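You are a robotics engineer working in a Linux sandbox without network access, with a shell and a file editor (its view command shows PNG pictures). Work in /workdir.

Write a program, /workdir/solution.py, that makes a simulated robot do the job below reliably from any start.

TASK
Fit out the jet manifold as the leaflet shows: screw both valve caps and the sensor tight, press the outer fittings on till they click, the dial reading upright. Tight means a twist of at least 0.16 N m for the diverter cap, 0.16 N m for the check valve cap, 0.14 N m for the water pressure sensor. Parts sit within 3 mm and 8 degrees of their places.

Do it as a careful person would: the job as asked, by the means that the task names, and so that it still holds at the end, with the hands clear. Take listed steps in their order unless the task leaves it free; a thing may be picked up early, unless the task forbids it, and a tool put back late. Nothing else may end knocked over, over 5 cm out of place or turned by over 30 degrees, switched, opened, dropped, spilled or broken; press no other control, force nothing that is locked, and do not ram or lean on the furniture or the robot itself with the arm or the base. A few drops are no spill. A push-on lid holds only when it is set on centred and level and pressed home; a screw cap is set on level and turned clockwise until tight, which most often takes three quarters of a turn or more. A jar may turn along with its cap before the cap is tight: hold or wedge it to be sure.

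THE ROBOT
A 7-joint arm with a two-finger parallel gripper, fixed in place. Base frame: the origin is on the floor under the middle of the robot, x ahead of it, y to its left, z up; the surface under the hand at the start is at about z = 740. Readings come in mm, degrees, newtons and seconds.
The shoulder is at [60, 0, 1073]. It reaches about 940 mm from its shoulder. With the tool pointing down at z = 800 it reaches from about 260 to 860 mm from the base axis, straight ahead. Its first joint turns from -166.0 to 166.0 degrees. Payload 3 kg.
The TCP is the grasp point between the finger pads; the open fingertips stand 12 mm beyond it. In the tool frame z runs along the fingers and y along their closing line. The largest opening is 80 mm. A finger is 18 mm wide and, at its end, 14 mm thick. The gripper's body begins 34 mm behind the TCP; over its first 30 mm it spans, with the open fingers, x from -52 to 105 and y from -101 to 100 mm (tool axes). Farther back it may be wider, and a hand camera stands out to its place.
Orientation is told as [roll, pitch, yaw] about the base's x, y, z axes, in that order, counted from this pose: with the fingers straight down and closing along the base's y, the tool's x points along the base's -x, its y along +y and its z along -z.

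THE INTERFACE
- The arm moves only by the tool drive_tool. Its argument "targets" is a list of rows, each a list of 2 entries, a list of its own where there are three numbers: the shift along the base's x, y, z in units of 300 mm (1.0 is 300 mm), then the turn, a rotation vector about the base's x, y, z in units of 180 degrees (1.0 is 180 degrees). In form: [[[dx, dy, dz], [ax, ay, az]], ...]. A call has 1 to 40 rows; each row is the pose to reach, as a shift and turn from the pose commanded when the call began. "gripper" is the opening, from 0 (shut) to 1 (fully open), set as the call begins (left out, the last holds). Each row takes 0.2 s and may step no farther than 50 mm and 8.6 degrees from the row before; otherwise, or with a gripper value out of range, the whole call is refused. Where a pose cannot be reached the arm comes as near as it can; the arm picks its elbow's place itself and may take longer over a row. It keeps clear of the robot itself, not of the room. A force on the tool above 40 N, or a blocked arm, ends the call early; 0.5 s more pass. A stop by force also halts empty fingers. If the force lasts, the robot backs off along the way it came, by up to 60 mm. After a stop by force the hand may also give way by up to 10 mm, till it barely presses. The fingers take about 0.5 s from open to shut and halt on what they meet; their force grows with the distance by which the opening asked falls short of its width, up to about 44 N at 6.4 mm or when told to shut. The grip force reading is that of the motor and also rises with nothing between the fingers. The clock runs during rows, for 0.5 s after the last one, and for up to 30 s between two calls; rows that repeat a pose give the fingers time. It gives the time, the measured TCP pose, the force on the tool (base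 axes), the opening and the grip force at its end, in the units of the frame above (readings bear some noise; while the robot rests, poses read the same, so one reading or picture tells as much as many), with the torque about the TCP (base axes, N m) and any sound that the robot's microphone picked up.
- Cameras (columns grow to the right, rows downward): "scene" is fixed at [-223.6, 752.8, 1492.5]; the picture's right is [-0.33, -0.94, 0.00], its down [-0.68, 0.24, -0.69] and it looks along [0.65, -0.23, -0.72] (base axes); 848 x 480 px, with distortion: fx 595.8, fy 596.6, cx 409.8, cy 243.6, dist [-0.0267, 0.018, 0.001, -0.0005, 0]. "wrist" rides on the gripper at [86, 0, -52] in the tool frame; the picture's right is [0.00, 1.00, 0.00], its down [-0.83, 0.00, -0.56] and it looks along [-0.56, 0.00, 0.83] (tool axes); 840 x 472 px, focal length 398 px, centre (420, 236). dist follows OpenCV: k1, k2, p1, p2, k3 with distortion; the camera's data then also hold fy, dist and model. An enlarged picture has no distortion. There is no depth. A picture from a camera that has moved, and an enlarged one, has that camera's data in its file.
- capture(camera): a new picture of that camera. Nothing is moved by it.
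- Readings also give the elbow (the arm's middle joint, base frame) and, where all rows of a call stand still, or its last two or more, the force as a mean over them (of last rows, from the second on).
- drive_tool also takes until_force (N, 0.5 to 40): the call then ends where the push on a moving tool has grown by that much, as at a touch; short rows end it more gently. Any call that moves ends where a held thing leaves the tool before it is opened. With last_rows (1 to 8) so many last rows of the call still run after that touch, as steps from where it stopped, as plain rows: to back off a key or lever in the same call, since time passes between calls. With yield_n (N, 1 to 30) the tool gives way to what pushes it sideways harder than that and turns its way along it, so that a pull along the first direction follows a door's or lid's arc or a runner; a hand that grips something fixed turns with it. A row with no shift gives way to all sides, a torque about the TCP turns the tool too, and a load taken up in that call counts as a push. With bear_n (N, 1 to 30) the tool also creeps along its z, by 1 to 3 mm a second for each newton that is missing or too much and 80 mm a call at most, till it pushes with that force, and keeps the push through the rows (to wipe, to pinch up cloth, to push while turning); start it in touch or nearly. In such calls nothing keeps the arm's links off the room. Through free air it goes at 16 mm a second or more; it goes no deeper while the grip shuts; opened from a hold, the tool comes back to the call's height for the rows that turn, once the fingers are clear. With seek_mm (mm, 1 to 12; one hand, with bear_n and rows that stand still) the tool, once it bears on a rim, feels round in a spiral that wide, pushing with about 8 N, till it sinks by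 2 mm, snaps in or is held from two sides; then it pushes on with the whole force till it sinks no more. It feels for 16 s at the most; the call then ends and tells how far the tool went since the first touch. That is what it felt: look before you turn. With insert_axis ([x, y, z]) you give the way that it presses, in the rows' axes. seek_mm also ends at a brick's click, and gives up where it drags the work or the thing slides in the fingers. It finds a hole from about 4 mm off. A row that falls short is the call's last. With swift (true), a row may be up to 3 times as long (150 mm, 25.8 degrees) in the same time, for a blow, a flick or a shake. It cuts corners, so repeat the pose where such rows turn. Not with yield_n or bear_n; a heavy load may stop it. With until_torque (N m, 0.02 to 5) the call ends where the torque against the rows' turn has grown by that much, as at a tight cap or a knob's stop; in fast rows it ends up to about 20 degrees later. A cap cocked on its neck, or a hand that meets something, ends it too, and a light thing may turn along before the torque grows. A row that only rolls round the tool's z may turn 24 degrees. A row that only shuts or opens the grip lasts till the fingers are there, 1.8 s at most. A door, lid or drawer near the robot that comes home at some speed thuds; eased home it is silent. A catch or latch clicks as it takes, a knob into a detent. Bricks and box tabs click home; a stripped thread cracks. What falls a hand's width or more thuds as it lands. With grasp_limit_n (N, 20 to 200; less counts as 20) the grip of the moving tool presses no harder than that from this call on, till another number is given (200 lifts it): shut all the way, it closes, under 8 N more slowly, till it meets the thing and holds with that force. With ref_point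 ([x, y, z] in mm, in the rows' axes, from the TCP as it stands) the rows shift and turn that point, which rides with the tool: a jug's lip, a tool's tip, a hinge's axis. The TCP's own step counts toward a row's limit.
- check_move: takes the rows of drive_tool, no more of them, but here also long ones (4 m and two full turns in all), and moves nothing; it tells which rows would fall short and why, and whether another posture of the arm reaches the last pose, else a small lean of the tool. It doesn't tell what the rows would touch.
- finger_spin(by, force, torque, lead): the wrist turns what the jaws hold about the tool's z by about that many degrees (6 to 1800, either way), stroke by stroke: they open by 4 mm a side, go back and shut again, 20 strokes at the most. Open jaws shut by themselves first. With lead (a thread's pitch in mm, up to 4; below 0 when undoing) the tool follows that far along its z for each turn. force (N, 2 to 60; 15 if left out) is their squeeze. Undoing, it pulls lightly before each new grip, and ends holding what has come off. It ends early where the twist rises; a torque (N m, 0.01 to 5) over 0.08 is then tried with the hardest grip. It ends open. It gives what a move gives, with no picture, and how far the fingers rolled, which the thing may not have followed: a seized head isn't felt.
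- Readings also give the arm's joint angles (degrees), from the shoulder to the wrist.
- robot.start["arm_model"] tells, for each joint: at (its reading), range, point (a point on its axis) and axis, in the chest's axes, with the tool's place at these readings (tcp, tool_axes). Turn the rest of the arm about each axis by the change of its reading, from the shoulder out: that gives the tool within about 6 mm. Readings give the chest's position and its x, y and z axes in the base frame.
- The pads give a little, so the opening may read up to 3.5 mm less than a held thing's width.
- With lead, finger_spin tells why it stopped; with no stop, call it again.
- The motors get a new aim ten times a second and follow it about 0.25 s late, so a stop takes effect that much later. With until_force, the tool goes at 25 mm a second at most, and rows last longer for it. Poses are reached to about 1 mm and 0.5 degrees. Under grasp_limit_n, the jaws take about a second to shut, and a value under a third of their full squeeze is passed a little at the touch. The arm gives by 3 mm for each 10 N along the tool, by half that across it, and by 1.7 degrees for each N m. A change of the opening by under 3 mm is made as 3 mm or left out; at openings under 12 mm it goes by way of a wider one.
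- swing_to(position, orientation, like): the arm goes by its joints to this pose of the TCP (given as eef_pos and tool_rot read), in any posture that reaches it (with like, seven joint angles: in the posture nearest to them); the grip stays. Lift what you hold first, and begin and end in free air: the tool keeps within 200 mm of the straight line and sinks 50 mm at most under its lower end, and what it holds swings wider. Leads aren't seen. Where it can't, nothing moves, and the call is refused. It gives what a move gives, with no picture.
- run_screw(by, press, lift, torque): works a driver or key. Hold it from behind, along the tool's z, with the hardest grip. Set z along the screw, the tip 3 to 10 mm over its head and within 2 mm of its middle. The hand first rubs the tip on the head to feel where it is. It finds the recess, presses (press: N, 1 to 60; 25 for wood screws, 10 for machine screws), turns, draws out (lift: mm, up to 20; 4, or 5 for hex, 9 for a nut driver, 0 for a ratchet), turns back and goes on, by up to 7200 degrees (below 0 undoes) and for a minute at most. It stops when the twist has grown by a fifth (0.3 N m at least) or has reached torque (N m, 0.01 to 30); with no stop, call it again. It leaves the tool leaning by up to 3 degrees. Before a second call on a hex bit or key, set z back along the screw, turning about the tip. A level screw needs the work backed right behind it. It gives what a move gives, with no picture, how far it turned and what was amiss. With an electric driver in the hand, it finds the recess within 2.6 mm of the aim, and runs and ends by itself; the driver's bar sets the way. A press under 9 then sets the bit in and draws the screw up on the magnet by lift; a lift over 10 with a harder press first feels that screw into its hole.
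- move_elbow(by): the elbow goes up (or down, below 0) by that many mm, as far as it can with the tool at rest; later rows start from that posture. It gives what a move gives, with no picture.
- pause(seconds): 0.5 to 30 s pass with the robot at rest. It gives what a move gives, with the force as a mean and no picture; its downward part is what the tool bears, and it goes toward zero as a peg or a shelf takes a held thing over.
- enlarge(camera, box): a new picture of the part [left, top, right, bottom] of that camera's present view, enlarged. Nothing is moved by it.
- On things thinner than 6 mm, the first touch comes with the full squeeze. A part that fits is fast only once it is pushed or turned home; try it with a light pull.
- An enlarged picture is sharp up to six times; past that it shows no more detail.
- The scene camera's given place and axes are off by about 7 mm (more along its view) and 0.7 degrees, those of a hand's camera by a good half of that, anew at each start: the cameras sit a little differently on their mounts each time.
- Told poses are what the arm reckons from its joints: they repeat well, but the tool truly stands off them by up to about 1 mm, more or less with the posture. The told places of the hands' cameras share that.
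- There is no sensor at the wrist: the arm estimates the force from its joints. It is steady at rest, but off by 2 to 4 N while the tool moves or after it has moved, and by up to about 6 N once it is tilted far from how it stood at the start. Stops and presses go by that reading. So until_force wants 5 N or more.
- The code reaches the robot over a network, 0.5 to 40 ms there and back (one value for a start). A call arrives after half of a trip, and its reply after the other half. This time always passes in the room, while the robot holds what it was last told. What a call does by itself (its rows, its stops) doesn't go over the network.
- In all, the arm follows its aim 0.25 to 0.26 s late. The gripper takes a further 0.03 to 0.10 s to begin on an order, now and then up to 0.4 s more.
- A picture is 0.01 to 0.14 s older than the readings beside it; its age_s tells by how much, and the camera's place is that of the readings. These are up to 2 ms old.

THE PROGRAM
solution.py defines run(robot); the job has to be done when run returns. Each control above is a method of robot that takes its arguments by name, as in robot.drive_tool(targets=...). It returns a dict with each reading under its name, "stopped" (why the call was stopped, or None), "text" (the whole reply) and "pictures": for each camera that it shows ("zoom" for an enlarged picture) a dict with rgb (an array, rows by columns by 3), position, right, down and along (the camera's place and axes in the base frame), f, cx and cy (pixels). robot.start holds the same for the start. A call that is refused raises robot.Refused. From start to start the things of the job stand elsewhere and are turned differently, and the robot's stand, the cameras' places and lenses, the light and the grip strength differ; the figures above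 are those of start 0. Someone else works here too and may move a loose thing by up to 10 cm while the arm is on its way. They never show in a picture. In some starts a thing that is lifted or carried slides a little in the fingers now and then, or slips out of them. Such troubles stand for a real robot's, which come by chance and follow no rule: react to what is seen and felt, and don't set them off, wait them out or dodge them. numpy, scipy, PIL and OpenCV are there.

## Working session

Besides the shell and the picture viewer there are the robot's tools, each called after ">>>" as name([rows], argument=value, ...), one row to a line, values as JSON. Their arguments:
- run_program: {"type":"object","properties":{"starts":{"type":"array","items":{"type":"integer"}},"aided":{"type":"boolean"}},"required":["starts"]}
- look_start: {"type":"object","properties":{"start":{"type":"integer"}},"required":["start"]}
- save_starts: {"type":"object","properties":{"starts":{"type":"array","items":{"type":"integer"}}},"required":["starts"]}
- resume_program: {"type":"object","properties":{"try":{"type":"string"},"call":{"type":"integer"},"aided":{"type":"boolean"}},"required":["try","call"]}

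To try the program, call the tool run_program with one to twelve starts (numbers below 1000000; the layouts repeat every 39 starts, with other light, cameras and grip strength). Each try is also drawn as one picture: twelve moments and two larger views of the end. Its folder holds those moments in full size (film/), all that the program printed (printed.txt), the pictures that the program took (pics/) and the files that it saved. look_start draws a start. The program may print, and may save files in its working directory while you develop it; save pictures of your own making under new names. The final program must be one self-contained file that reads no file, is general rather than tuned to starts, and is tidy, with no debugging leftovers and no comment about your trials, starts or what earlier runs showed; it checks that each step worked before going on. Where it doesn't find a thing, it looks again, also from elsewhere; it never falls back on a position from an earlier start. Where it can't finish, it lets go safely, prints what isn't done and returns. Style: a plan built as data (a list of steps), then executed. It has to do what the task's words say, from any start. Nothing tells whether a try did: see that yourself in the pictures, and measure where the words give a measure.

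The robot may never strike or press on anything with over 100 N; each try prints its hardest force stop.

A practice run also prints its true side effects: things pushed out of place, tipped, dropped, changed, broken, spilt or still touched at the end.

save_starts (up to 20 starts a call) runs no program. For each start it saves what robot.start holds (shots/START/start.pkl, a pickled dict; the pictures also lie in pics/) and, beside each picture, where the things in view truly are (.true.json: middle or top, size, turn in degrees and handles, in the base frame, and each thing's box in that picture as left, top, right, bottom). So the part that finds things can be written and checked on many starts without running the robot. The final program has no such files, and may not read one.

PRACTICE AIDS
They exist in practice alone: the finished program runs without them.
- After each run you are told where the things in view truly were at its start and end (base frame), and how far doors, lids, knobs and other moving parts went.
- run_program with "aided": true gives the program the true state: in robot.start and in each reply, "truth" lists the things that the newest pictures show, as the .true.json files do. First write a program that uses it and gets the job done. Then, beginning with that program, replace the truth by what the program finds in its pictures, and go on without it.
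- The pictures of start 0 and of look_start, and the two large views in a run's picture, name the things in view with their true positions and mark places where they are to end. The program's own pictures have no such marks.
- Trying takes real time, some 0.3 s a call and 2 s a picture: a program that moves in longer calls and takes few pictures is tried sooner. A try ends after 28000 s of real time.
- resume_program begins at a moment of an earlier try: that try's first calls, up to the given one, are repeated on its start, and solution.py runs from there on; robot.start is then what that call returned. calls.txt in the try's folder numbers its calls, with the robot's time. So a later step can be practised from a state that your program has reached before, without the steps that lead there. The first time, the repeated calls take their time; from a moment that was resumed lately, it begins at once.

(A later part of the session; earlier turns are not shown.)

```bash
cd /workdir; cat src/a_head.py src/b_things.py src/c_body.py
```

```text
"""Fit out the jet manifold.

The manifold is found in the pictures and gives the frame that all else is told in: origin on
the table under the diverter valve, x along the pipe, y towards the leaflet, z up; mm and
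degrees. Poses are 4 x 4 matrices. A part's own frame has its foot at the origin and z along
its axis. PLAN lists the steps; Fitter carries them out.
"""
import math
from collections import namedtuple
from contextlib import suppress
from dataclasses import dataclass, replace
from functools import cached_property, partial

import cv2
import numpy as np
from scipy.ndimage import gaussian_filter1d
from scipy.optimize import least_squares
from scipy.spatial.transform import Rotation

cv2.setNumThreads(1)


# ---------------------------------------------------------------- geometry

X, Y, Z = np.eye(3)
DOWN = np.diag([-1., 1., -1.])


def unit(v):
    return v / np.linalg.norm(v, axis=-1, keepdims=True)


def wrap(angle, period=360):
    return (angle + period / 2) % period - period / 2


def turn(vector):
    return Rotation.from_rotvec(vector, degrees=True).as_matrix()


def turn_of(rot):
    return Rotation.from_matrix(rot).as_rotvec(degrees=True)


def about(axis, angles):
    return turn(np.multiply.outer(np.asarray(angles, float), axis))


def pose(place=(0, 0, 0), rot=np.eye(3)):
    """One pose, or an array of them where place or rot are arrays."""
    place = np.asarray(place, float)
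    out = np.zeros(np.broadcast_shapes(place.shape[:-1], rot.shape[:-2]) + (4, 4))
    out[..., :3, :3], out[..., :3, 3], out[..., 3, 3] = rot, place, 1
    return out


def inverse(frame):
    return np.linalg.inv(frame)


def carry(frame, points):
    """Points (n, 3) of a frame, or of each of many frames, told in the outer frame."""
    return np.asarray(points) @ frame[..., :3, :3].swapaxes(-1, -2) + frame[..., None, :3, 3]


def raised(frame, by):
    return pose(np.multiply.outer(np.asarray(by, float), Z)) @ frame


def gap(one, other):
    """How far two poses lie apart, a degree counting as a millimetre."""
    return max(np.linalg.norm((one - other)[:3, 3]),
               np.linalg.norm(turn_of(one[:3, :3] @ other[:3, :3].T)))


def grid(*axes):
    return np.stack(np.meshgrid(*axes, indexing="ij"), -1).reshape(-1, len(axes)).astype(float)


def circle(radius, height, count=24):
    angles = np.linspace(0, 2 * np.pi, count, endpoint=False)
    return np.c_[radius * np.cos(angles), radius * np.sin(angles), np.full(count, height)]


def lean_of(frame):
    return np.degrees(np.arccos(np.clip(frame[..., 2, 2], -1, 1)))


def lies(frame):
    return 20 < lean_of(frame) < 160


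def heading_of(vector):
    return np.degrees(np.arctan2(vector[..., 1], vector[..., 0]))


# ---------------------------------------------------------------- the things

Solid = namedtuple("Solid", "corners colour")


def drum(low, high, radius, colour, top=None):
    return Solid(np.vstack([circle(radius, low), circle(top or radius, high)]), colour)


def block(xs, ys, zs, colour):
    return Solid(grid(xs, ys, zs), colour)


def moved(solids, frame):
    return [Solid(carry(frame, s.corners), s.colour) for s in solids]


def post(x, y, *drums):
    return moved(drums, pose([x, y, 0]))


# What shows how a part is turned: points on it and off it, and the channel where they differ.
Mark = namedtuple("Mark", "on off channel")
CROSS_HOLE = Mark(*(np.c_[x, np.sqrt(20.5 ** 2 - x ** 2), z + 20]
                    for x, z, _ in (circle(10.8, 0).T, circle(13.2, 0).T)), 2)
NOTCH = Mark(grid((17.5, 18.3), (-1.5, 0, 1.5), [22]), grid((12, 13), (-1.5, 0, 1.5), [22]), 1)
NEEDLE = Mark(np.linspace((-3.5, -3.5, 40), (-10, -10, 40), 10), circle(18, 40, 10), 0)


@dataclass(frozen=True, eq=False)
class Kind:
    name: str
    solids: tuple
    grips: tuple            # (height, radius) where the pads may hold it, the usual one first
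    rests: tuple            # leans at which it rests on a level top, the usual one first
    folds: int = 0          # how often its outline repeats round its axis; 0 where it is round
    mark: Mark = None

    @cached_property
    def corners(self):
        return np.vstack([s.corners for s in self.solids])

    @cached_property
    def skin(self):
        """Points all over its sides."""
        rings = [np.split(s.corners, 2) for s in self.solids]
        return np.vstack([ring for low, high in rings
                          for ring in np.linspace(low, high, int((high - low)[0, 2]) // 2 + 2)])

    @cached_property
    def length(self):
        return self.corners[:, 2].max()

    @cached_property
    def reach(self):
        return np.linalg.norm(self.corners - self.heart, axis=1).max()

    @cached_property
    def levels(self):
        return np.array([s.corners[:, 2].mean() for s in self.solids])

    @cached_property
    def heart(self):
        """The point on its axis that is the middle of its bulk."""
        bulks = [np.prod(np.ptp(s.corners, axis=0)) for s in self.solids]
        return Z * np.average(self.levels, weights=bulks)

    def radius(self, heights):
        """How thick it is at these heights."""
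        radii = np.full(np.shape(heights), -1.)
        for (low, _, start), (high, _, end) in (s.corners[[0, -24]] for s in self.solids):
            radii = np.maximum(radii, np.interp(heights, (start, end), (low, high), -1, -1))
        return radii

    def above(self, height):
        """The same without what is lower than height."""
        ends = [(*s.corners[[0, -24]], s.colour) for s in self.solids]
        return replace(self, solids=[drum(max(start, height), end, low, colour, high)
                                     for (low, _, start), (high, _, end), colour in ends
                                     if end > height + 1])


GATE = Kind("diverter gate", (
    drum(0, 40, 20.5, "grey"), drum(40, 65, 5, "grey"), drum(65, 77, 4, "grey")),
    ((60.5, 5), (30, 20.5)), (0, 90), 2, CROSS_HOLE)
GLAND = Kind("stem gland", (
    drum(0, 6, 20.3, None), drum(6, 9, 20, "yellow"), drum(9, 22, 9, "yellow")),
    ((17.5, 9), (5, 20.3)), (0, 127))
DIVERTER_CAP = Kind("diverter cap", (drum(0, 16, 30, "black"),), ((10, 30),), (0,))
HANDWHEEL = Kind("valve handwheel", (
    drum(0, 12.5, 10, "sky"), drum(12.5, 22, 18, "sky"), drum(22, 24, 18, "sky", 16)),
    ((16, 17.8), (7, 10)), (0, 180, 55, 90), 8, NOTCH)
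POPPET = Kind("check valve poppet", (
    drum(0, 2, 14.5, "black"), drum(2, 6, 14.5, "green"), drum(6, 46, 6, "green")),
    ((40, 6), (24, 6)), (0, 102))
SPRING = Kind("coil spring", (drum(0, 38, 10.3, "wire"),), ((32, 10.3), (20, 10.3)), (0, 90))
CHECK_CAP = Kind("check valve cap", (drum(0, 26, 24, "grey"), drum(26, 30, 24, "grey", 20)),
                 ((20, 24), (12, 24)), (0, 90, 180))
BARB = Kind("hose barb", (
    drum(0, 13, 9.5, "orange"), drum(13, 21.5, 12.2, "orange"), drum(21.5, 27.5, 7.3, "orange"),
    drum(27.5, 44, 8.2, "orange"), drum(44, 52, 8.6, "orange", 7)), ((37, 8.6),), (96, 0), 6)
STOPPER = Kind("blanking stopper", (
    drum(0, 13, 9.5, "black"), drum(13, 21, 12.2, "black"), drum(21, 34, 11, "black"),
    drum(34, 36, 11, "black", 9)), ((33, 11), (7, 9.5)), (90, 0, 180), 6)
GAUGE = Kind("pressure gauge", (
    drum(0, 14, 5.5, "brass"), drum(14, 22, 8, "brass"), drum(22, 39, 21, "chrome"),
    drum(39, 40, 19.5, "white")), ((34, 21), (27, 21)), (0, 90, 55, 180), 1, NEEDLE)
SENSOR = Kind("water pressure sensor", (
    drum(0, 10, 5.4, "brass"), drum(10, 17, 8.5, "brass"), drum(17, 42, 15, "cream"),
    drum(42, 50, 9, None)), ((31, 15),), (90, 0))
DRAIN_CAP = Kind("drain cap", (drum(0, 17, 9.5, "red"), drum(17, 19, 9.5, "red", 7.5)),
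                 ((13, 9.5), (7, 9.5)), (0, 90, 180))

ALONG_X = pose([0, 0, 38], about(Y, 90))
PORTS = (108, 142, 176, 210)
GAUGE_SOCKET, SENSOR_SOCKET, NIPPLE = (125, 52), (159, -50), (210, -50)
PLATE = block((-53, 229), (-71, 71), (0, 8), "navy")
PIPE = (
    *moved([drum(-50, -39, 25, "grey"), drum(-39, -20, 24, "white"), drum(20, 50, 24, "white"),
            *(drum(x, x + 37.5, 24, "white") for x in np.arange(81, 200, 37.5))], ALONG_X),
    *post(0, 0, drum(8, 72, 26, "white")), *post(64, 0, drum(8, 72, 20, "white")),
    *(s for x in PORTS for s in post(x, 0, drum(58, 72, 14, "white"))))
MANIFOLD = (
    *PIPE, *post(*GAUGE_SOCKET, drum(8, 46, 11, "white"), drum(46, 60, 11, "brass")),
    *post(*SENSOR_SOCKET, drum(8, 46, 11, "white"), drum(46, 56, 11, "brass")),
    *post(*NIPPLE, drum(8, 46, 11, "white"), drum(46, 60, 5.3, "brass")),
    *(block((x - 8, x + 8), (y * .4, y), (28, 45), "white")
      for x, y in (GAUGE_SOCKET, SENSOR_SOCKET, NIPPLE)))
TABLE = block((-190, 990), (-413, 375), (0, 0), "table")
LABEL = block((42, 133), (-69, -59), (8, 8.5), None)
STAND = block((96, 221), (98, 146), (0, 17), "wood")


def leaflet(x, y, heading=0, width=425):
    """A leaflet that leans back from its foot, whose middle is at x, y."""
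    return moved([block((-width / 2, width / 2), (z * .68, 230), (0, z + 6), None)
                  for z in range(0, 272, 6)], pose([x, y, 0], about(Z, heading)))


FURNITURE = (
    block((-500, -211), (-264, 450), (0, 161), None),       # the bench
    block((-500, -340), (-80, 240), (0, 400), None),        # its grinder
    block((-500, 700), (375, 450), (0, 900), None),         # the wall
    *leaflet(690, 160, 0, 500),                             # the next job's leaflet
    block((453, 583), (-52, 85), (0, 50), None),            # the next job's jig and parts
    *post(435, 14, drum(0, 42, 20, None)),
    *(s for x, y in grid((480, 556), (-20, 45)) for s in post(x, y, drum(0, 132, 6, None))),
    *post(433.5, -120, drum(0, 64, 13, None)), *post(494, -130, drum(0, 23, 16, None)),
    block((525, 700), (-200, 170), (0, 40), None))

# A step: the part, its place (x, y, height of its foot when home), the height of its foot where
# it starts to go in, how much of it is sunk out of sight, how it is made fast, the twist it needs.
Step = namedtuple("Step", "kind place entry sunk how twist", defaults=(0,))
PLAN = (
    Step(GATE, (0, 0, 20), 72, 50, "set"),
    Step(GLAND, (0, 0, 60), 97, 8, "set"),
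    Step(DIVERTER_CAP, (0, 0, 60), 97, 0, "screw", twist=.16),
    Step(HANDWHEEL, (0, 0, 84), 97, 0, "press"),
    Step(POPPET, (64, 0, 38), 72, 30, "set"),
    Step(SPRING, (64, 0, 44), 84, 24, "set"),
    Step(CHECK_CAP, (64, 0, 60), 84, 0, "screw", twist=.16),
    Step(BARB, (PORTS[0], 0, 58), 72, 13, "press"),
    Step(BARB, (PORTS[1], 0, 58), 72, 13, "press"),
    Step(STOPPER, (PORTS[2], 0, 58), 72, 13, "press"),
    Step(BARB, (PORTS[3], 0, 58), 72, 13, "press"),
    Step(GAUGE, (*GAUGE_SOCKET, 46), 60, 14, "press"),
    Step(SENSOR, (*SENSOR_SOCKET, 46), 56, 10, "screw", twist=.14),
    Step(DRAIN_CAP, (*NIPPLE, 46), 60, 0, "press"))


@dataclass(eq=False)
class Part:
    kind: Kind
    pose: np.ndarray
    fitted: bool = False

    @property
    def solids(self):
        return moved(self.kind.solids, self.pose)

    @property
    def middle(self):
        return carry(self.pose, [self.kind.heart])[0]

    def is_at(self, step):
        """Whether it stands over a step's place, home or not."""
        return self.kind is step.kind and math.dist(self.pose[:2, 3], step.place[:2]) < 6 and (
            self.pose[2, 3] > step.place[2] - 6)
# ---------------------------------------------------------------- the robot's body and the room

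PAD = 6         # how far beyond the TCP the pads take a part
TIP = 12        # and how far the fingertips reach
GIVE = 1.3      # how much less than a held part's width the opening reads


def shell(xs, ys, zs, spacing=8):
    """Points on the faces of a box."""
    points = grid(*(np.linspace(a, b, math.ceil((b - a) / spacing) + 1) for a, b in (xs, ys, zs)))
    return points[((points == points.min(0)) | (points == points.max(0))).any(1)]


FINGER = np.array([(x, y, z) for z in (TIP, 6, 0, -6, -12, -17, -23, -34) for x in (-9, 0, 9)
                   for y in np.linspace(0, np.interp(-z, (6, 23), (14, 26)), 4)])
PALM = np.vstack([
    shell((-19, 19), (-101, 101), (-50, -34), 10), shell((-28, 28), (-101, 101), (-100, -62), 19),
    shell((-52, -28), (-17, 17), (-82, -44), 12),
    shell((63, 93), (-14, 14), (-65, -35), 10), shell((93, 105), (-14, 14), (-75, -48), 14),
    circle(46, -100), circle(48, -130), shell((-32, 32), (-90, -45), (-140, -110), 22)])
BALL = np.vstack([[-Z], circle(.5, -.87, 8), circle(.87, -.5, 12), circle(1, 0, 12)])


def fingers(opening):
    finger = FINGER + Y * opening / 2
    return np.vstack([finger, finger * [1, -1, 1]])


class Kinematics:
    """The arm's joints as a product of turns, for many postures at once; in the base frame."""

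    def __init__(self, start):
        model = start["arm_model"]
        chest = pose(start["chest position"], np.array(start["chest axes"], float).T)
        self.home = np.array(model["at"], float)
        self.low, self.high = np.array(model["range"], float).T
        self.points = carry(chest, model["point"])
        self.axes = unit(np.array(model["axis"]) @ chest[:3, :3].T)
        self.tool = chest @ pose(model["tcp"], turn(turn_of(np.array(model["tool_axes"]).T)))

    def forward(self, joints):
        """Points on the joints, their axes and the tool's pose for postures (n, 7)."""
        link, points, axes = pose(np.zeros((len(joints), 3))), [], []
        for point, axis, angles in zip(self.points, self.axes, (joints - self.home).T):
            points.append(link[:, :3, :3] @ point + link[:, :3, 3])
            axes.append(link[:, :3, :3] @ axis)
            rot = about(axis, angles)
            link = link @ pose(point - rot @ point, rot)
        return np.stack(points, 1), np.stack(axes, 1), link @ self.tool

    def inverse(self, tools, seed=None):
        """Elbow-up postures for tool poses (n, 4, 4), and which of the poses they reach."""
        joints = np.tile([0., 30, 0, 110, 0, 45, 0], (len(tools), 1))
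        joints[:, 0] = heading_of(tools[:, :3, 3] - self.points[0])
        joints[:, 6] = wrap(joints[:, 0] - heading_of(tools[:, :3, 1]) + 135) - 45
        if seed is not None:
            joints[:] = seed
        spare = np.array([6, 6, 6, 3, 6, 8, 6])
        for k in range(40):
            points, axes, now = self.forward(joints)
            miss = np.hstack([(tools - now)[:, :3, 3] / 300, np.radians(turn_of(
                tools[:, :3, :3] @ now[:, :3, :3].swapaxes(1, 2)))])
            slope = np.concatenate([np.cross(axes, now[:, None, :3, 3] - points) / 300, axes], 2)
            solve = slope @ np.linalg.inv(slope.swapaxes(1, 2) @ slope + 1e-3 * np.eye(6))
            wish = np.radians(joints) * [0, 0, -.5, 0, -.25, 0, 0] * (k < 30)
            left = miss - np.einsum("nji,nj->ni", slope, wish)
            step = np.degrees(wish + np.einsum("nji,ni->nj", solve, left))
            step /= np.maximum(1, abs(step).max(1, keepdims=True) / 15)
            joints = np.clip(joints + step, self.low + spare, self.high - spare)
        return joints, np.linalg.norm(miss, axis=1) < 2e-3

    def links(self, joints):
        """Points on the undersides of wrist and forearm."""
        points, _, tool = self.forward(joints)
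        elbow, wrist = points[:, 3], points[:, 4]
        balls = [(tool[:, :3, 3] - tool[:, :3, 2] * 200, 52), (wrist, 72),
                 *((wrist + (elbow - wrist) * share, 65) for share in (.25, .5, .75))]
        return np.concatenate([centre[:, None] + BALL * radius for centre, radius in balls], 1)


class Heights:
    """How high all that stands in the room reaches, on a millimetre grid, with growing margins."""

    MARGINS = (1.5, 3, 6, 10, 16)
    CORNER, SIZE = np.array([-480, -560]), np.array([1160, 1000])

    def __init__(self, solids):
        slices = []
        for solid in (*MANIFOLD, *FURNITURE, *solids):
            heights = solid.corners[:, 2]
            levels = np.unique(heights.round(1))
            levels = levels[np.linspace(0, len(levels) - 1, 5).round().astype(int)]
            slices += [(top, solid.corners[heights >= low - .1, :2])
                       for low, top in zip(levels, levels[1:]) if top > low]
        slices.sort(key=lambda s: s[0])
        outlines = [cv2.convexHull(np.int32((s[1] - self.CORNER) * 16)) for s in slices]
        self.maps = np.full((len(self.MARGINS), *self.SIZE[::-1]), 15, np.int16)
        for tenths, margin in zip(self.maps, self.MARGINS):
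            low, high = np.int32(PLATE.corners[[0, -1], :2] - self.CORNER + [[-margin], [margin]])
            tenths[low[1]:high[1] + 1, low[0]:high[0] + 1] = 95
            for (top, _), outline in zip(slices, outlines):
                height = int((top + margin) * 10)
                cv2.fillConvexPoly(tenths, outline, height, cv2.LINE_8, 4)
                cv2.polylines(tenths, [outline], True, height, int(2 * margin - 1), cv2.LINE_8, 4)

    def room(self, points):
        """The widest margin that each set of points (n, m, 3) keeps; 0 where it has none."""
        cells = np.clip(np.rint(points[..., :2] - self.CORNER), 0, self.SIZE - 1).astype(np.int32)
        cells, tenths = cells[..., 1] * self.SIZE[0] + cells[..., 0], points[..., 2] * 10
        room, clear = np.zeros(len(points)), np.arange(len(points))
        for heights, margin in zip(self.maps, self.MARGINS):
            clear = clear[(tenths[clear] >= heights.ravel()[cells[clear]]).all(1)]
            room[clear] = margin
        return room

    def risk(self, tools, opening):
        """What it costs to put the hand at these poses; infinite where it would touch."""
        levels = (0, *self.MARGINS)
        risk = np.concatenate([
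            np.interp(self.room(carry(some, fingers(opening))), levels, (1e3, 3, 1.2, .4, .1, 0))
            + np.interp(self.room(carry(some, PALM)), levels, (1e3, 1e3, 4, 1.5, .5, 0))
            for some in np.array_split(tools, len(tools) // 300 + 1)])
        return np.where(risk < 1e3, risk, np.inf)


def rested(kind, frame):
    """A part's pose, raised or lowered till it touches the table, the plate or the stand."""
    points = carry(frame, kind.skin)
    floors = np.zeros(len(points))
    in_hole = (np.hypot(*kind.skin.T[:2]) < 6) & (lean_of(frame) < 20)
    for top, borne in ((PLATE, True), (STAND, ~in_hole)):
        low, high = top.corners[[0, -1]]
        floors[((points > low + 2) & (points < high - 2))[:, :2].all(1) & borne] = high[2]
    return raised(frame, (floors - points[:, 2]).max())


def resting(kind, x, y, heading, lean):
    """The pose of a part that rests with its middle over x, y and its top towards heading."""
    rot = about(Z, heading) @ about(Y, lean) @ about(Z, 90)
    return rested(kind, pose([x, y, 0] - rot @ kind.heart, rot))


def tips_into(kind, rest):
    """Leans beyond a rest at which a part may be let go, and will safely tip back into it."""
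    leans = rest + np.arange(0, 70, 2)
    heights = -carry(pose(rot=about(Y, leans)), kind.corners - kind.heart)[..., 2].min(1)
    brink = leans[3 + np.argmin(np.append(np.diff(heights[3:]) > 0, False))]
    return np.arange(min(brink - 9, rest + 54), rest + 5, -14)


def settled(kind, frame, goal):
    """The pose that a part tips into when it is let go on the table, about as goal has it."""
    rest = max(rest for rest in kind.rests if rest < lean_of(goal) + 1)
    points = carry(frame, kind.corners)
    pivot = pose(points[points[:, 2].argmin()], about(Z, heading_of(frame[:3, 2])))
    return rested(kind, pivot @ pose(rot=about(Y, rest - lean_of(frame))) @ inverse(pivot) @ frame)
```

```bash
cd /workdir; cat src/d_picture.py src/e_planner.py src/f_locate.py
```

```text
# ---------------------------------------------------------------- pictures

# A colour is one or two shades. A shade: its hue (red less green, blue less green) and its log
# brightness beside the table's, then how far these spread along the hue, across it, in brightness.
CONTRAST = np.float32((.025, .025, .25))       # changes of a shade that make an equally plain edge
GLARE = (.001, -.008, .60, .008, .007, .22)
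COLOURS = {
    "table": [(-.051, -.040, -.10, .008, .006, .35)],
    "navy": [(-.066, .053, -.40, .015, .009, .27)],
    "wood": [(.090, -.105, -.05, .018, .011, .30)],
    "white": [(.004, -.028, .05, .010, .007, .40), GLARE],
    "cream": [(.006, -.036, .25, .009, .008, .28), GLARE],
    "grey": [(-.014, .003, -.08, .006, .006, .12), (-.026, -.011, -.55, .010, .007, .20)],
    "black": [(-.007, -.001, -.68, .007, .007, .17), (-.028, -.020, -1.2, .016, .008, .22)],
    "chrome": [(-.008, -.006, .10, .008, .008, .30), GLARE],
    "wire": [(-.025, -.025, -.20, .030, .022, .90)],
    "brass": [(.060, -.185, -.45, .035, .022, .40)],
    "yellow": [(.039, -.310, -.05, .055, .012, .35)],
    "orange": [(.185, -.205, -.15, .050, .022, .33)],
    "red": [(.345, .018, -.35, .065, .014, .35)],
    "green": [(-.250, -.163, -.45, .055, .010, .28)],
    "sky": [(-.160, .095, .10, .025, .010, .25)],
}


def likeness(shades, colour):
    """From 0 to 1, how well shades go with a colour; wire also has to look finely striped."""
    nearest = np.inf
    for red, blue, light, along, across, spread in COLOURS[colour]:
        c, s = unit(np.array([red, blue]))
        off = (shades[..., :3] - np.float32([red, blue, light])) @ np.float32(
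            [[c / along, -s / across, 0], [s / along, c / across, 0], [0, 0, 1 / spread]])
        nearest = np.minimum(nearest, np.einsum("...i,...i", off, off))
    striped = np.clip(shades[..., 3] / .14 - .5, 0, 1) if colour == "wire" else 1
    return striped / (1 + np.square(nearest / 9))


def table_colour(rgb):
    """The table's colour in a picture, or None where too little of the table shows."""
    pixels = cv2.blur(rgb, (3, 3)).reshape(-1, 3)[::7] + 1.
    hue = np.log(pixels[:, ::2] / pixels[:, 1:2])
    green = ((hue.sum(1) < -.14) & (hue < [-.04, .02]).all(1) & (hue > [-.45, -.35]).all(1)
             & (pixels[:, 1] > 50))
    if green.any():
        green &= (abs(hue - np.median(hue[green], 0)) < .05).all(1)
    return np.median(pixels[green], 0) if green.mean() > .03 else None


def shades_of(rgb, table):
    """Each pixel's hue, its log brightness beside that of the table near it, and its stripes."""
    scaled = cv2.GaussianBlur(np.float32(rgb * ([.84, 1, .88] / table)), (0, 0), .6)
    glare = (rgb > (225, 248, 205)).all(2)
    scaled[glare] = scaled[glare, 1:2]
    total = scaled.sum(2) + .3
    light, disc = np.log(total / 3), cv2.getStructuringElement(cv2.MORPH_ELLIPSE, (9, 9))
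    stripes = sum(cv2.morphologyEx(light, way, disc) for way in (cv2.MORPH_TOPHAT, cv2.MORPH_BLACKHAT))
    for way in (cv2.MORPH_CLOSE, cv2.MORPH_OPEN):
        stripes = cv2.morphologyEx(stripes, way, disc)
    shades = np.dstack([(scaled[..., 0] - scaled[..., 1]) / total,
                        (scaled[..., 2] - scaled[..., 1]) / total, light, stripes])
    green = np.float32(likeness(shades[::8, ::8], "table") > .6)
    near, weight = (cv2.GaussianBlur(layer, (0, 0), 6) for layer in (light[::8, ::8] * green, green))
    shades[..., 2] -= cv2.resize(near / (weight + .03), rgb.shape[1::-1])
    return shades


class Picture:
    """A picture without distortion, its colours told against the table's."""

    def __init__(self, data, table):
        self.told = pose(data["position"], np.stack([data["right"], data["down"], data["along"]], 1))
        self.focal, self.centre = data["f"], np.array([data["cx"], data["cy"]]) - .5
        rgb = data["rgb"]
        if "dist" in data:
            lens = np.array([[self.focal, 0, self.centre[0]], [0, self.focal, self.centre[1]], Z])
            real = lens.copy()
            real[1, 1] = data["fy"]
            rgb = cv2.undistort(rgb, real, np.array(data["dist"]), None, lens)
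        self.size = np.array(rgb.shape[1::-1])
        self.table = table_colour(rgb)
        if self.table is None:
            self.table = table
        self.shades = shades_of(rgb, self.table)
        self.camera = self.told
        self.open = np.ones(rgb.shape[:2], np.uint8)     # where the hand is not in the way

    def project(self, points, camera=None):
        camera = self.camera if camera is None else camera
        local = (points - camera[:3, 3]) @ camera[:3, :3]
        return self.centre + self.focal * local[..., :2] / np.maximum(local[..., 2:], 10)

    def outline(self, corners):
        """Pixels that span a convex thing, as far as it lies before the camera."""
        depths = (corners - self.camera[:3, 3]) @ self.camera[:3, 2:3] - 11
        seen = depths[:, 0] > 0
        near, far = corners[seen, None], corners[~seen]
        cuts = near + (far - near) * depths[seen, None] / (depths[seen, None] - depths[~seen])
        return self.project(np.vstack([corners[seen], cuts.reshape(-1, 3)]))

    def distance(self, points):
        return np.linalg.norm(points - self.camera[:3, 3], axis=-1)

    def shows(self, pixels):
        cells = np.int32(np.clip(pixels + .5, 0, self.size - 1))
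        inside = ((pixels >= 0) & (pixels <= self.size - 1)).all(-1)
        return inside & (self.open[cells[..., 1], cells[..., 0]] > 0)

    def sample(self, pixels):
        """Shades at pixels (n, m, 2)."""
        return cv2.remap(self.shades, np.float32(pixels), None, cv2.INTER_LINEAR,
                         borderMode=cv2.BORDER_REPLICATE)

    def grain(self, blur):
        """For each pixel the way that an edge runs there, as a vector at twice its angle."""
        x, y = (cv2.Sobel(self.shades[..., :3] / CONTRAST, -1, *way) / 8 for way in ((1, 0), (0, 1)))
        field = np.dstack([(x * x - y * y).sum(2), 2 * (x * y).sum(2)])
        field *= self.open[..., None] / (np.linalg.norm(field, axis=2, keepdims=True) + .05)
        return cv2.GaussianBlur(field, (0, 0), blur)


def fill(canvas, pixels, value):
    if len(pixels):
        hull = cv2.convexHull(np.int32(pixels * 16 + .5))
        cv2.fillConvexPoly(canvas, hull, value, cv2.LINE_8, 4)


# ---------------------------------------------------------------- choosing how to hold and move

# A hold: the tool's pose, that pose in the part's frame once the pads have shut, the part's
# width there, the opening to come with, the posture to look from, and the cost of it all.
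Holds = namedtuple("Holds", "tool grasp width opening joints cost")
Move = namedtuple("Move", "pick grasp width opening pick_joints goal place_joints cost")
LOOK_BACK = 70      # how far the hand stands back along its fingers for a close look


def square_holds(part, height):
    """Tool poses that close square across a part's axis, all round it and at all slants."""
    if lies(part.pose):
        level = heading_of(np.cross(Z, part.pose[:3, 2]) @ part.pose[:3, :3]) - 90
        angles = grid(level + grid((0, 180), range(-24, 25, 8)).sum(1), range(-180, 180, 3))
    else:
        angles = grid(range(0, 360, 45 if part.kind is HANDWHEEL else 10), range(-180, 180, 6))
    rots = about(Z, angles[:, 0]) @ about(Y, angles[:, 1]) @ DOWN
    return part.pose @ pose(Z * height - rots[:, :, 2] * PAD, rots)


def skew_holds(part, seed, count=12000):
    """Tool poses that close on a part aslant, or on its ends; good enough to shift it."""
    length = part.kind.length
    low, high = (8, length - 8) if lies(part.pose) else part.kind.grips[0][0] + np.array([-1, 1])
    *angles, height, aside = np.random.default_rng(seed).uniform(
        (0, -50, -24, low, -4), (360, 50, 24, high, 4), (count, 5)).T
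    rots = about(Z, angles[0]) @ about(Y, angles[1]) @ about(X, angles[2]) @ DOWN
    tools = pose(carry(part.pose, np.outer(height, Z)), rots) @ pose(np.outer(aside, X) - Z * PAD)
    skew = abs(rots[:, :, 1] @ part.pose[:3, 2])
    return tools[(skew < .72) | (skew > .95) & (abs(height - length / 2) < 4)]


def shut_on(part, tools):
    """The grasps that come of shutting the pads, which turn the part into line with them."""
    local = inverse(tools) @ part.pose
    axis, foot = local[:, :3, 2], local[:, :3, 3]
    endwise = abs(axis[:, 1:2]) > .8
    lined = unit(axis * np.where(endwise, Y, X + Z))
    height = np.where(endwise, part.kind.length / 2, ((Z * PAD - foot) * axis).sum(1, keepdims=True))
    swing = np.cross(axis, lined)
    rots = turn(np.degrees(swing / np.sinc(np.arcsin(np.linalg.norm(swing, axis=1)) / np.pi)[:, None]))
    return inverse(pose((foot + axis * height) * (X + Z) - lined * height, rots @ local[:, :3, :3]))


def spans(tools, points, edge=0):
    """How wide pads, grown by edge, must open round these points; 100 where the palm is in the way."""
    x, y, z = np.moveaxis(carry(inverse(tools), points), 2, 0)
    return 2 * np.where((z < -31) & (x > -55), 50, abs(y) * (abs(x) < 9 + edge) * (z < TIP + edge)).max(1)


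def holds_on(part, heights, skew):
    """Tool poses, grasps, widths, openings and costs of the holds that the room allows."""
    families = [(square_holds(part, height), 2 * (radius + slack), k + price)
                for k, (height, radius) in enumerate(part.kind.grips)
                for slack, price in ((8, 0), (4, 1))]
    if skew:
        families += [(skew_holds(part, opening), opening, 4) for opening in (28, 36, 46, 60, 80)]
    skin = part.kind.skin[::5]
    points = carry(part.pose, skin)
    floor, found = points[:, 2].min(), []
    for tool, opening, price in families:
        tool = tool[lean_of(tool) > 129]
        up = unit(Z - tool[:, :3, 1] * tool[:, 2:3, 1])
        lift = np.maximum(floor + 2.2 - carry(tool, fingers(opening))[..., 2].min(1), 0)
        tool[:, :3, 3] += up * (lift / up[:, 2])[:, None]
        fits = (lift < 5.5) & (abs(opening - 15 - spans(tool, points)) < 8.5)
        tool, lift = tool[fits], lift[fits]
        askew = tool[:, :3, 1] @ part.pose[:3, 2]
        cost = (price + lift / 5 + ((180 - lean_of(tool)) / 35) ** 2 + (tool[:, 2, 1] * 4) ** 2
                + 12 * askew ** 2 * (1 - askew ** 2))
        for back, share in ((0, 1), (20, .1), (45, .1), (LOOK_BACK, .1)):
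            free = np.isfinite(cost)
            cost[free] += share * heights.risk(tool[free] @ pose(-Z * back), opening)
        free = np.isfinite(cost)
        grasp = shut_on(part, tool[free])
        inner, outer = (spans(grasp, skin, edge) for edge in (-2, 2))
        found.append((tool[free], grasp, inner.round(), np.full(free.sum(), opening),
                      cost[free] + np.minimum(outer - inner, 4)))
    return map(np.concatenate, zip(*found))


def cheapest(costs, traits):
    """Of each set of choices whose traits round alike, the cheapest; in the order of their cost."""
    order = np.argsort(costs)
    keys = np.rint(traits[order]) @ np.pi ** np.arange(traits.shape[1])
    return order[np.sort(np.unique(keys, return_index=True)[1])]


def resemblance(tools, other):
    """From 0 to 1, how nearly these tool poses are turned like another that is close by."""
    aligned = (np.einsum("nij,ij->n", tools[:, :3, :3], other[:3, :3]) - 1) / 2
    near = np.linalg.norm((tools - other)[:, :3, 3], axis=1) < LOOK_BACK + 30
    return near * np.maximum(1 - np.degrees(np.arccos(aligned.clip(-1, 1))) / 25, 0)


class Planner:
    def __init__(self, arm):
        self.arm, self.kinematics = arm, arm.kinematics
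        self.unlucky = []       # poses of the hand at which something has gone wrong

    def qualms(self, tools):
        return 5 * sum(resemblance(tools, other) for other in self.unlucky)

    def postures(self, tools, heights, seed=None):
        """Postures for these tool poses, and what they cost; infinite where there is none."""
        joints, reached = self.kinematics.inverse(self.arm.frame @ tools, seed)
        links = carry(inverse(self.arm.frame), self.kinematics.links(joints))
        spare = np.minimum(joints - self.kinematics.low, self.kinematics.high - joints)
        cost = (np.maximum(1 - spare / 25, 0).sum(1) + np.maximum(1 - joints[:, 5] / 15, 0) / 2
                + np.maximum(1 - joints[:, 3] / 50, 0) * 3 + (joints[:, 2] / 25) ** 2)
        easy = reached & (abs(joints[:, 2]) < 35) & (joints[:, 3] < 155)
        return joints, np.where(easy & (heights.room(links) >= 10), cost, np.inf)

    def strokes(self, tools, aways, heights):
        """Postures at aways, from which the arm can go straight to tools; and their cost."""
        joints, cost = self.postures(tools, heights)
        away_joints, away_cost = self.postures(aways, heights, joints)
        smooth = abs(away_joints - joints).max(1) < 45
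        return away_joints, np.where(smooth, (cost + away_cost) / 2, np.inf)

    def picks(self, part, heights, skew):
        """The best holds that the arm can reach, those like its present pose first; or None."""
        tools, grasps, widths, openings, cost = holds_on(part, heights, skew)
        if not len(cost):
            return None
        cost += self.qualms(tools) - 2 * resemblance(tools, self.arm.tool)
        best = cheapest(cost, np.c_[tools[:, :3, ::2].reshape(-1, 6) * 14, widths])[:1000]
        joints, effort = self.strokes(tools[best], tools[best] @ pose(-Z * LOOK_BACK), heights)
        free = np.isfinite(effort)
        best = best[free]
        return Holds(tools[best], grasps[best], widths[best], openings[best], joints[free],
                     cost[best] + effort[free]) if len(best) else None

    def move(self, holds, goals, prices, rise, heights):
        """The cheapest pair of a hold and a goal that is come to from rise above it, or None."""
        hold, goal = np.nonzero((holds.grasp[:, :3, 2] @ goals[:, 2, :3].T < -.37) & (prices < np.inf))
        tools = goals[goal] @ holds.grasp[hold]
        cost = holds.cost[hold] + prices[goal] + ((180 - lean_of(tools)) / 35) ** 2
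        keep = cheapest(cost, np.c_[tools[:, :3, ::2].reshape(-1, 6) * 10, goals[goal, :3, 3],
                                    holds.width[hold] / 3])[:6000]
        cost[keep] += self.qualms(tools[keep])
        for width in np.unique(holds.width):
            some = keep[holds.width[hold[keep]] == width]
            cost[some] += heights.risk(tools[some], width + 7)
        keep = keep[np.argsort(cost[keep])]
        keep = keep[np.isfinite(cost[keep])]
        for start in range(0, min(len(keep), 1000), 200):
            some = keep[start:start + 200]
            joints, effort = self.strokes(tools[some], raised(tools[some], rise), heights)
            best = np.argmin(cost[some] + effort)
            if np.isfinite(effort[best]):
                k = some[best]
                return Move(*(column[hold[k]] for column in holds[:5]), goals[goal[k]],
                            joints[best], cost[k] + effort[best])
        return None
# ---------------------------------------------------------------- finding the manifold

# The edges of its bores: x, y, height, radius.
BORES = ((0, 0, 70.8, 20.85), (64, 0, 70.8, 14.87), *((x, 0, 70.8, 9.82) for x in PORTS))
TABLE_HEIGHT = 740


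def descend(cost, start, steps, rounds=7):
    """A low point of cost near start, by steps along each axis that halve as they fail."""
    best, steps = np.array(start, float), np.diag(np.array(steps, float))
    lowest = cost(best)
    for _ in range(rounds):
        for _ in range(12):
            before = lowest
            for step in steps:
                for trial in (best + step, best - step):
                    value = cost(trial)
                    if value < lowest:
                        best, lowest = trial, value
                        break
            if lowest == before:
                break
        steps /= 2
    return best, lowest


def sight_manifold(picture):
    """The manifold's rough pose in the base frame, and how well the picture shows it there."""
    shrink, middle = 4, pose([88, 0, 0])
    layers = {"table": block((-78, 254), (-96, 96), (0, 0), None).corners, "navy": PLATE.corners,
              "white": np.vstack([s.corners[::3] for s in PIPE])}
    like = {colour: cv2.resize(likeness(picture.shades, colour), None, fx=1 / shrink,
                               fy=1 / shrink, interpolation=cv2.INTER_AREA) for colour in layers}

    def placed(guess):
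        return pose([*guess[:2], TABLE_HEIGHT], about(Z, guess[2])) @ inverse(middle)

    def cost(guess):
        labels, frame = np.zeros(like["navy"].shape, np.uint8), placed(guess)
        for label, corners in enumerate(layers.values(), 1):
            pixels = picture.project(carry(frame, corners), picture.told)
            fill(labels, (pixels + .5) / shrink - .5, label)
        return -picture.shows(pixels).mean() * np.prod([
            cv2.mean(like[colour], np.uint8(labels == label))[0]
            for label, colour in enumerate(layers, 1)])

    places = grid(range(-1000, 1000, 25), range(-1000, 1000, 25), [TABLE_HEIGHT + 8])
    pixels = picture.project(places, picture.told)
    keep = picture.shows(pixels) & (abs(np.hypot(*places.T[:2]) - 675) < 325)
    if not keep.any():
        return None, 0
    near = np.prod([cv2.GaussianBlur(like[colour], (0, 0), blur * 1000 / max(
        picture.told[2, 3] - TABLE_HEIGHT, 500)) for colour, blur in zip(layers, (8, 4, 2.5))], 0)
    columns, rows = np.int32(pixels[keep] / shrink).T
    guesses = [(*place[:2], heading_of(place) - 90 + off) for off in range(-60, 61, 12)
               for place in places[keep][np.argsort(-near[rows, columns])[:400]]]
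    best, lowest = descend(cost, min(guesses, key=cost), (12, 12, 4), 4)
    return placed(best), -lowest


def bores_in(picture, bores, reach):
    """How far from where they should be, within reach (mm), some bores are seen; how clearly."""
    inner, outer = (picture.project(np.vstack([circle(radius + off, height, 40) + [x, y, 0]
                                               for x, y, height, radius in bores]))
                    for off in (-.7, .7))
    step = reach * picture.focal / picture.distance(np.mean(bores, 0)[:3]) / 24
    shift = np.zeros(2)
    for count in (24, 4, 4):
        shifts = shift + grid(*[range(-count, count + 1)] * 2) * step
        dark, light = (picture.sample(ring + shifts[:, None])[..., 2] for ring in (inner, outer))
        contrast = np.clip(light - dark, -.1, .4).mean(1)
        shift, step = shifts[contrast.argmax()], step / 3.5
    return shift, contrast.max() * picture.shows(outer).all()


def calibrate(pictures, frame):
    """From the bores in several pictures of the hand's camera: the manifold's pose, how that
    camera sits off its told place, and the misfit in pixels."""
    def unpack(values):
        return (frame @ pose(values[6:9], about(Z, values[9])),
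                pose(values[:3], turn(values[3:6])))

    def misfit(values):
        manifold, mount = unpack(values)
        return np.concatenate([
            *(picture.project(carry(manifold, [bore[:3]])[0], picture.told @ mount) - pixel
              for picture, bore, pixel in seen),
            values[:3] / 20, values[3:6] / 2, values[8:9] * 2])

    values = np.zeros(10)
    for reach in (25, 6, 2, 1):
        manifold, mount = unpack(values)
        seen = []
        for picture in pictures:
            picture.camera = inverse(manifold) @ picture.told @ mount
            for bores in [BORES] if reach > 10 else [[bore] for bore in BORES]:
                shift, contrast = bores_in(picture, bores, reach)
                seen += [(picture, bore, picture.project(np.array(bore[:3])) + shift)
                         for bore in bores if contrast > .05]
        if len(seen) < 12:
            return frame, pose(), np.inf
        fit = least_squares(misfit, values, loss="soft_l1", f_scale=.5, x_scale="jac")
        values = fit.x
    return *unpack(values), np.percentile(abs(fit.fun[:-7]), 80)




def sight_leaflet(pictures):
    """Where the leaflet's foot is and how it is turned, from the edges of its white margin."""
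    rim = np.array([*((x, 0, 0) for x in range(-210, 211, 10)),
                    *((x, z * .69, z) for x in (-212.5, 212.5) for z in range(5, 100, 5))])
    outward = np.where(rim[:, 2:] > 0, np.sign(rim) * X, -Y)
    inward = np.where(rim[:, 2:] > 0, -outward, (0, .6, .8))
    greens = [likeness(picture.shades, "table") for picture in pictures]

    def contrast(guesses):
        frames = pose(guesses * (1, 1, 0), about(Z, guesses[:, 2]))
        total = 0
        for picture, green in zip(pictures, greens):
            pixels = [picture.project(carry(frames, rim + way * 4)) for way in (outward, inward)]
            outer, inner = (cv2.remap(green, np.float32(p), None, cv2.INTER_LINEAR) for p in pixels)
            total += ((outer - inner) * picture.shows(pixels[0]) * picture.shows(pixels[1])).mean(1)
        return total / len(pictures)

    guesses = grid(range(0, 181, 6), range(145, 211, 4), np.arange(-6, 6.1, 1.5))
    near = guesses[contrast(guesses).argmax()] + grid(range(-6, 7), range(-5, 6), (-1, -.5, 0, .5, 1))
    scores = contrast(near)
    return near[scores > .95 * scores.max()].mean(0), scores.max()
```

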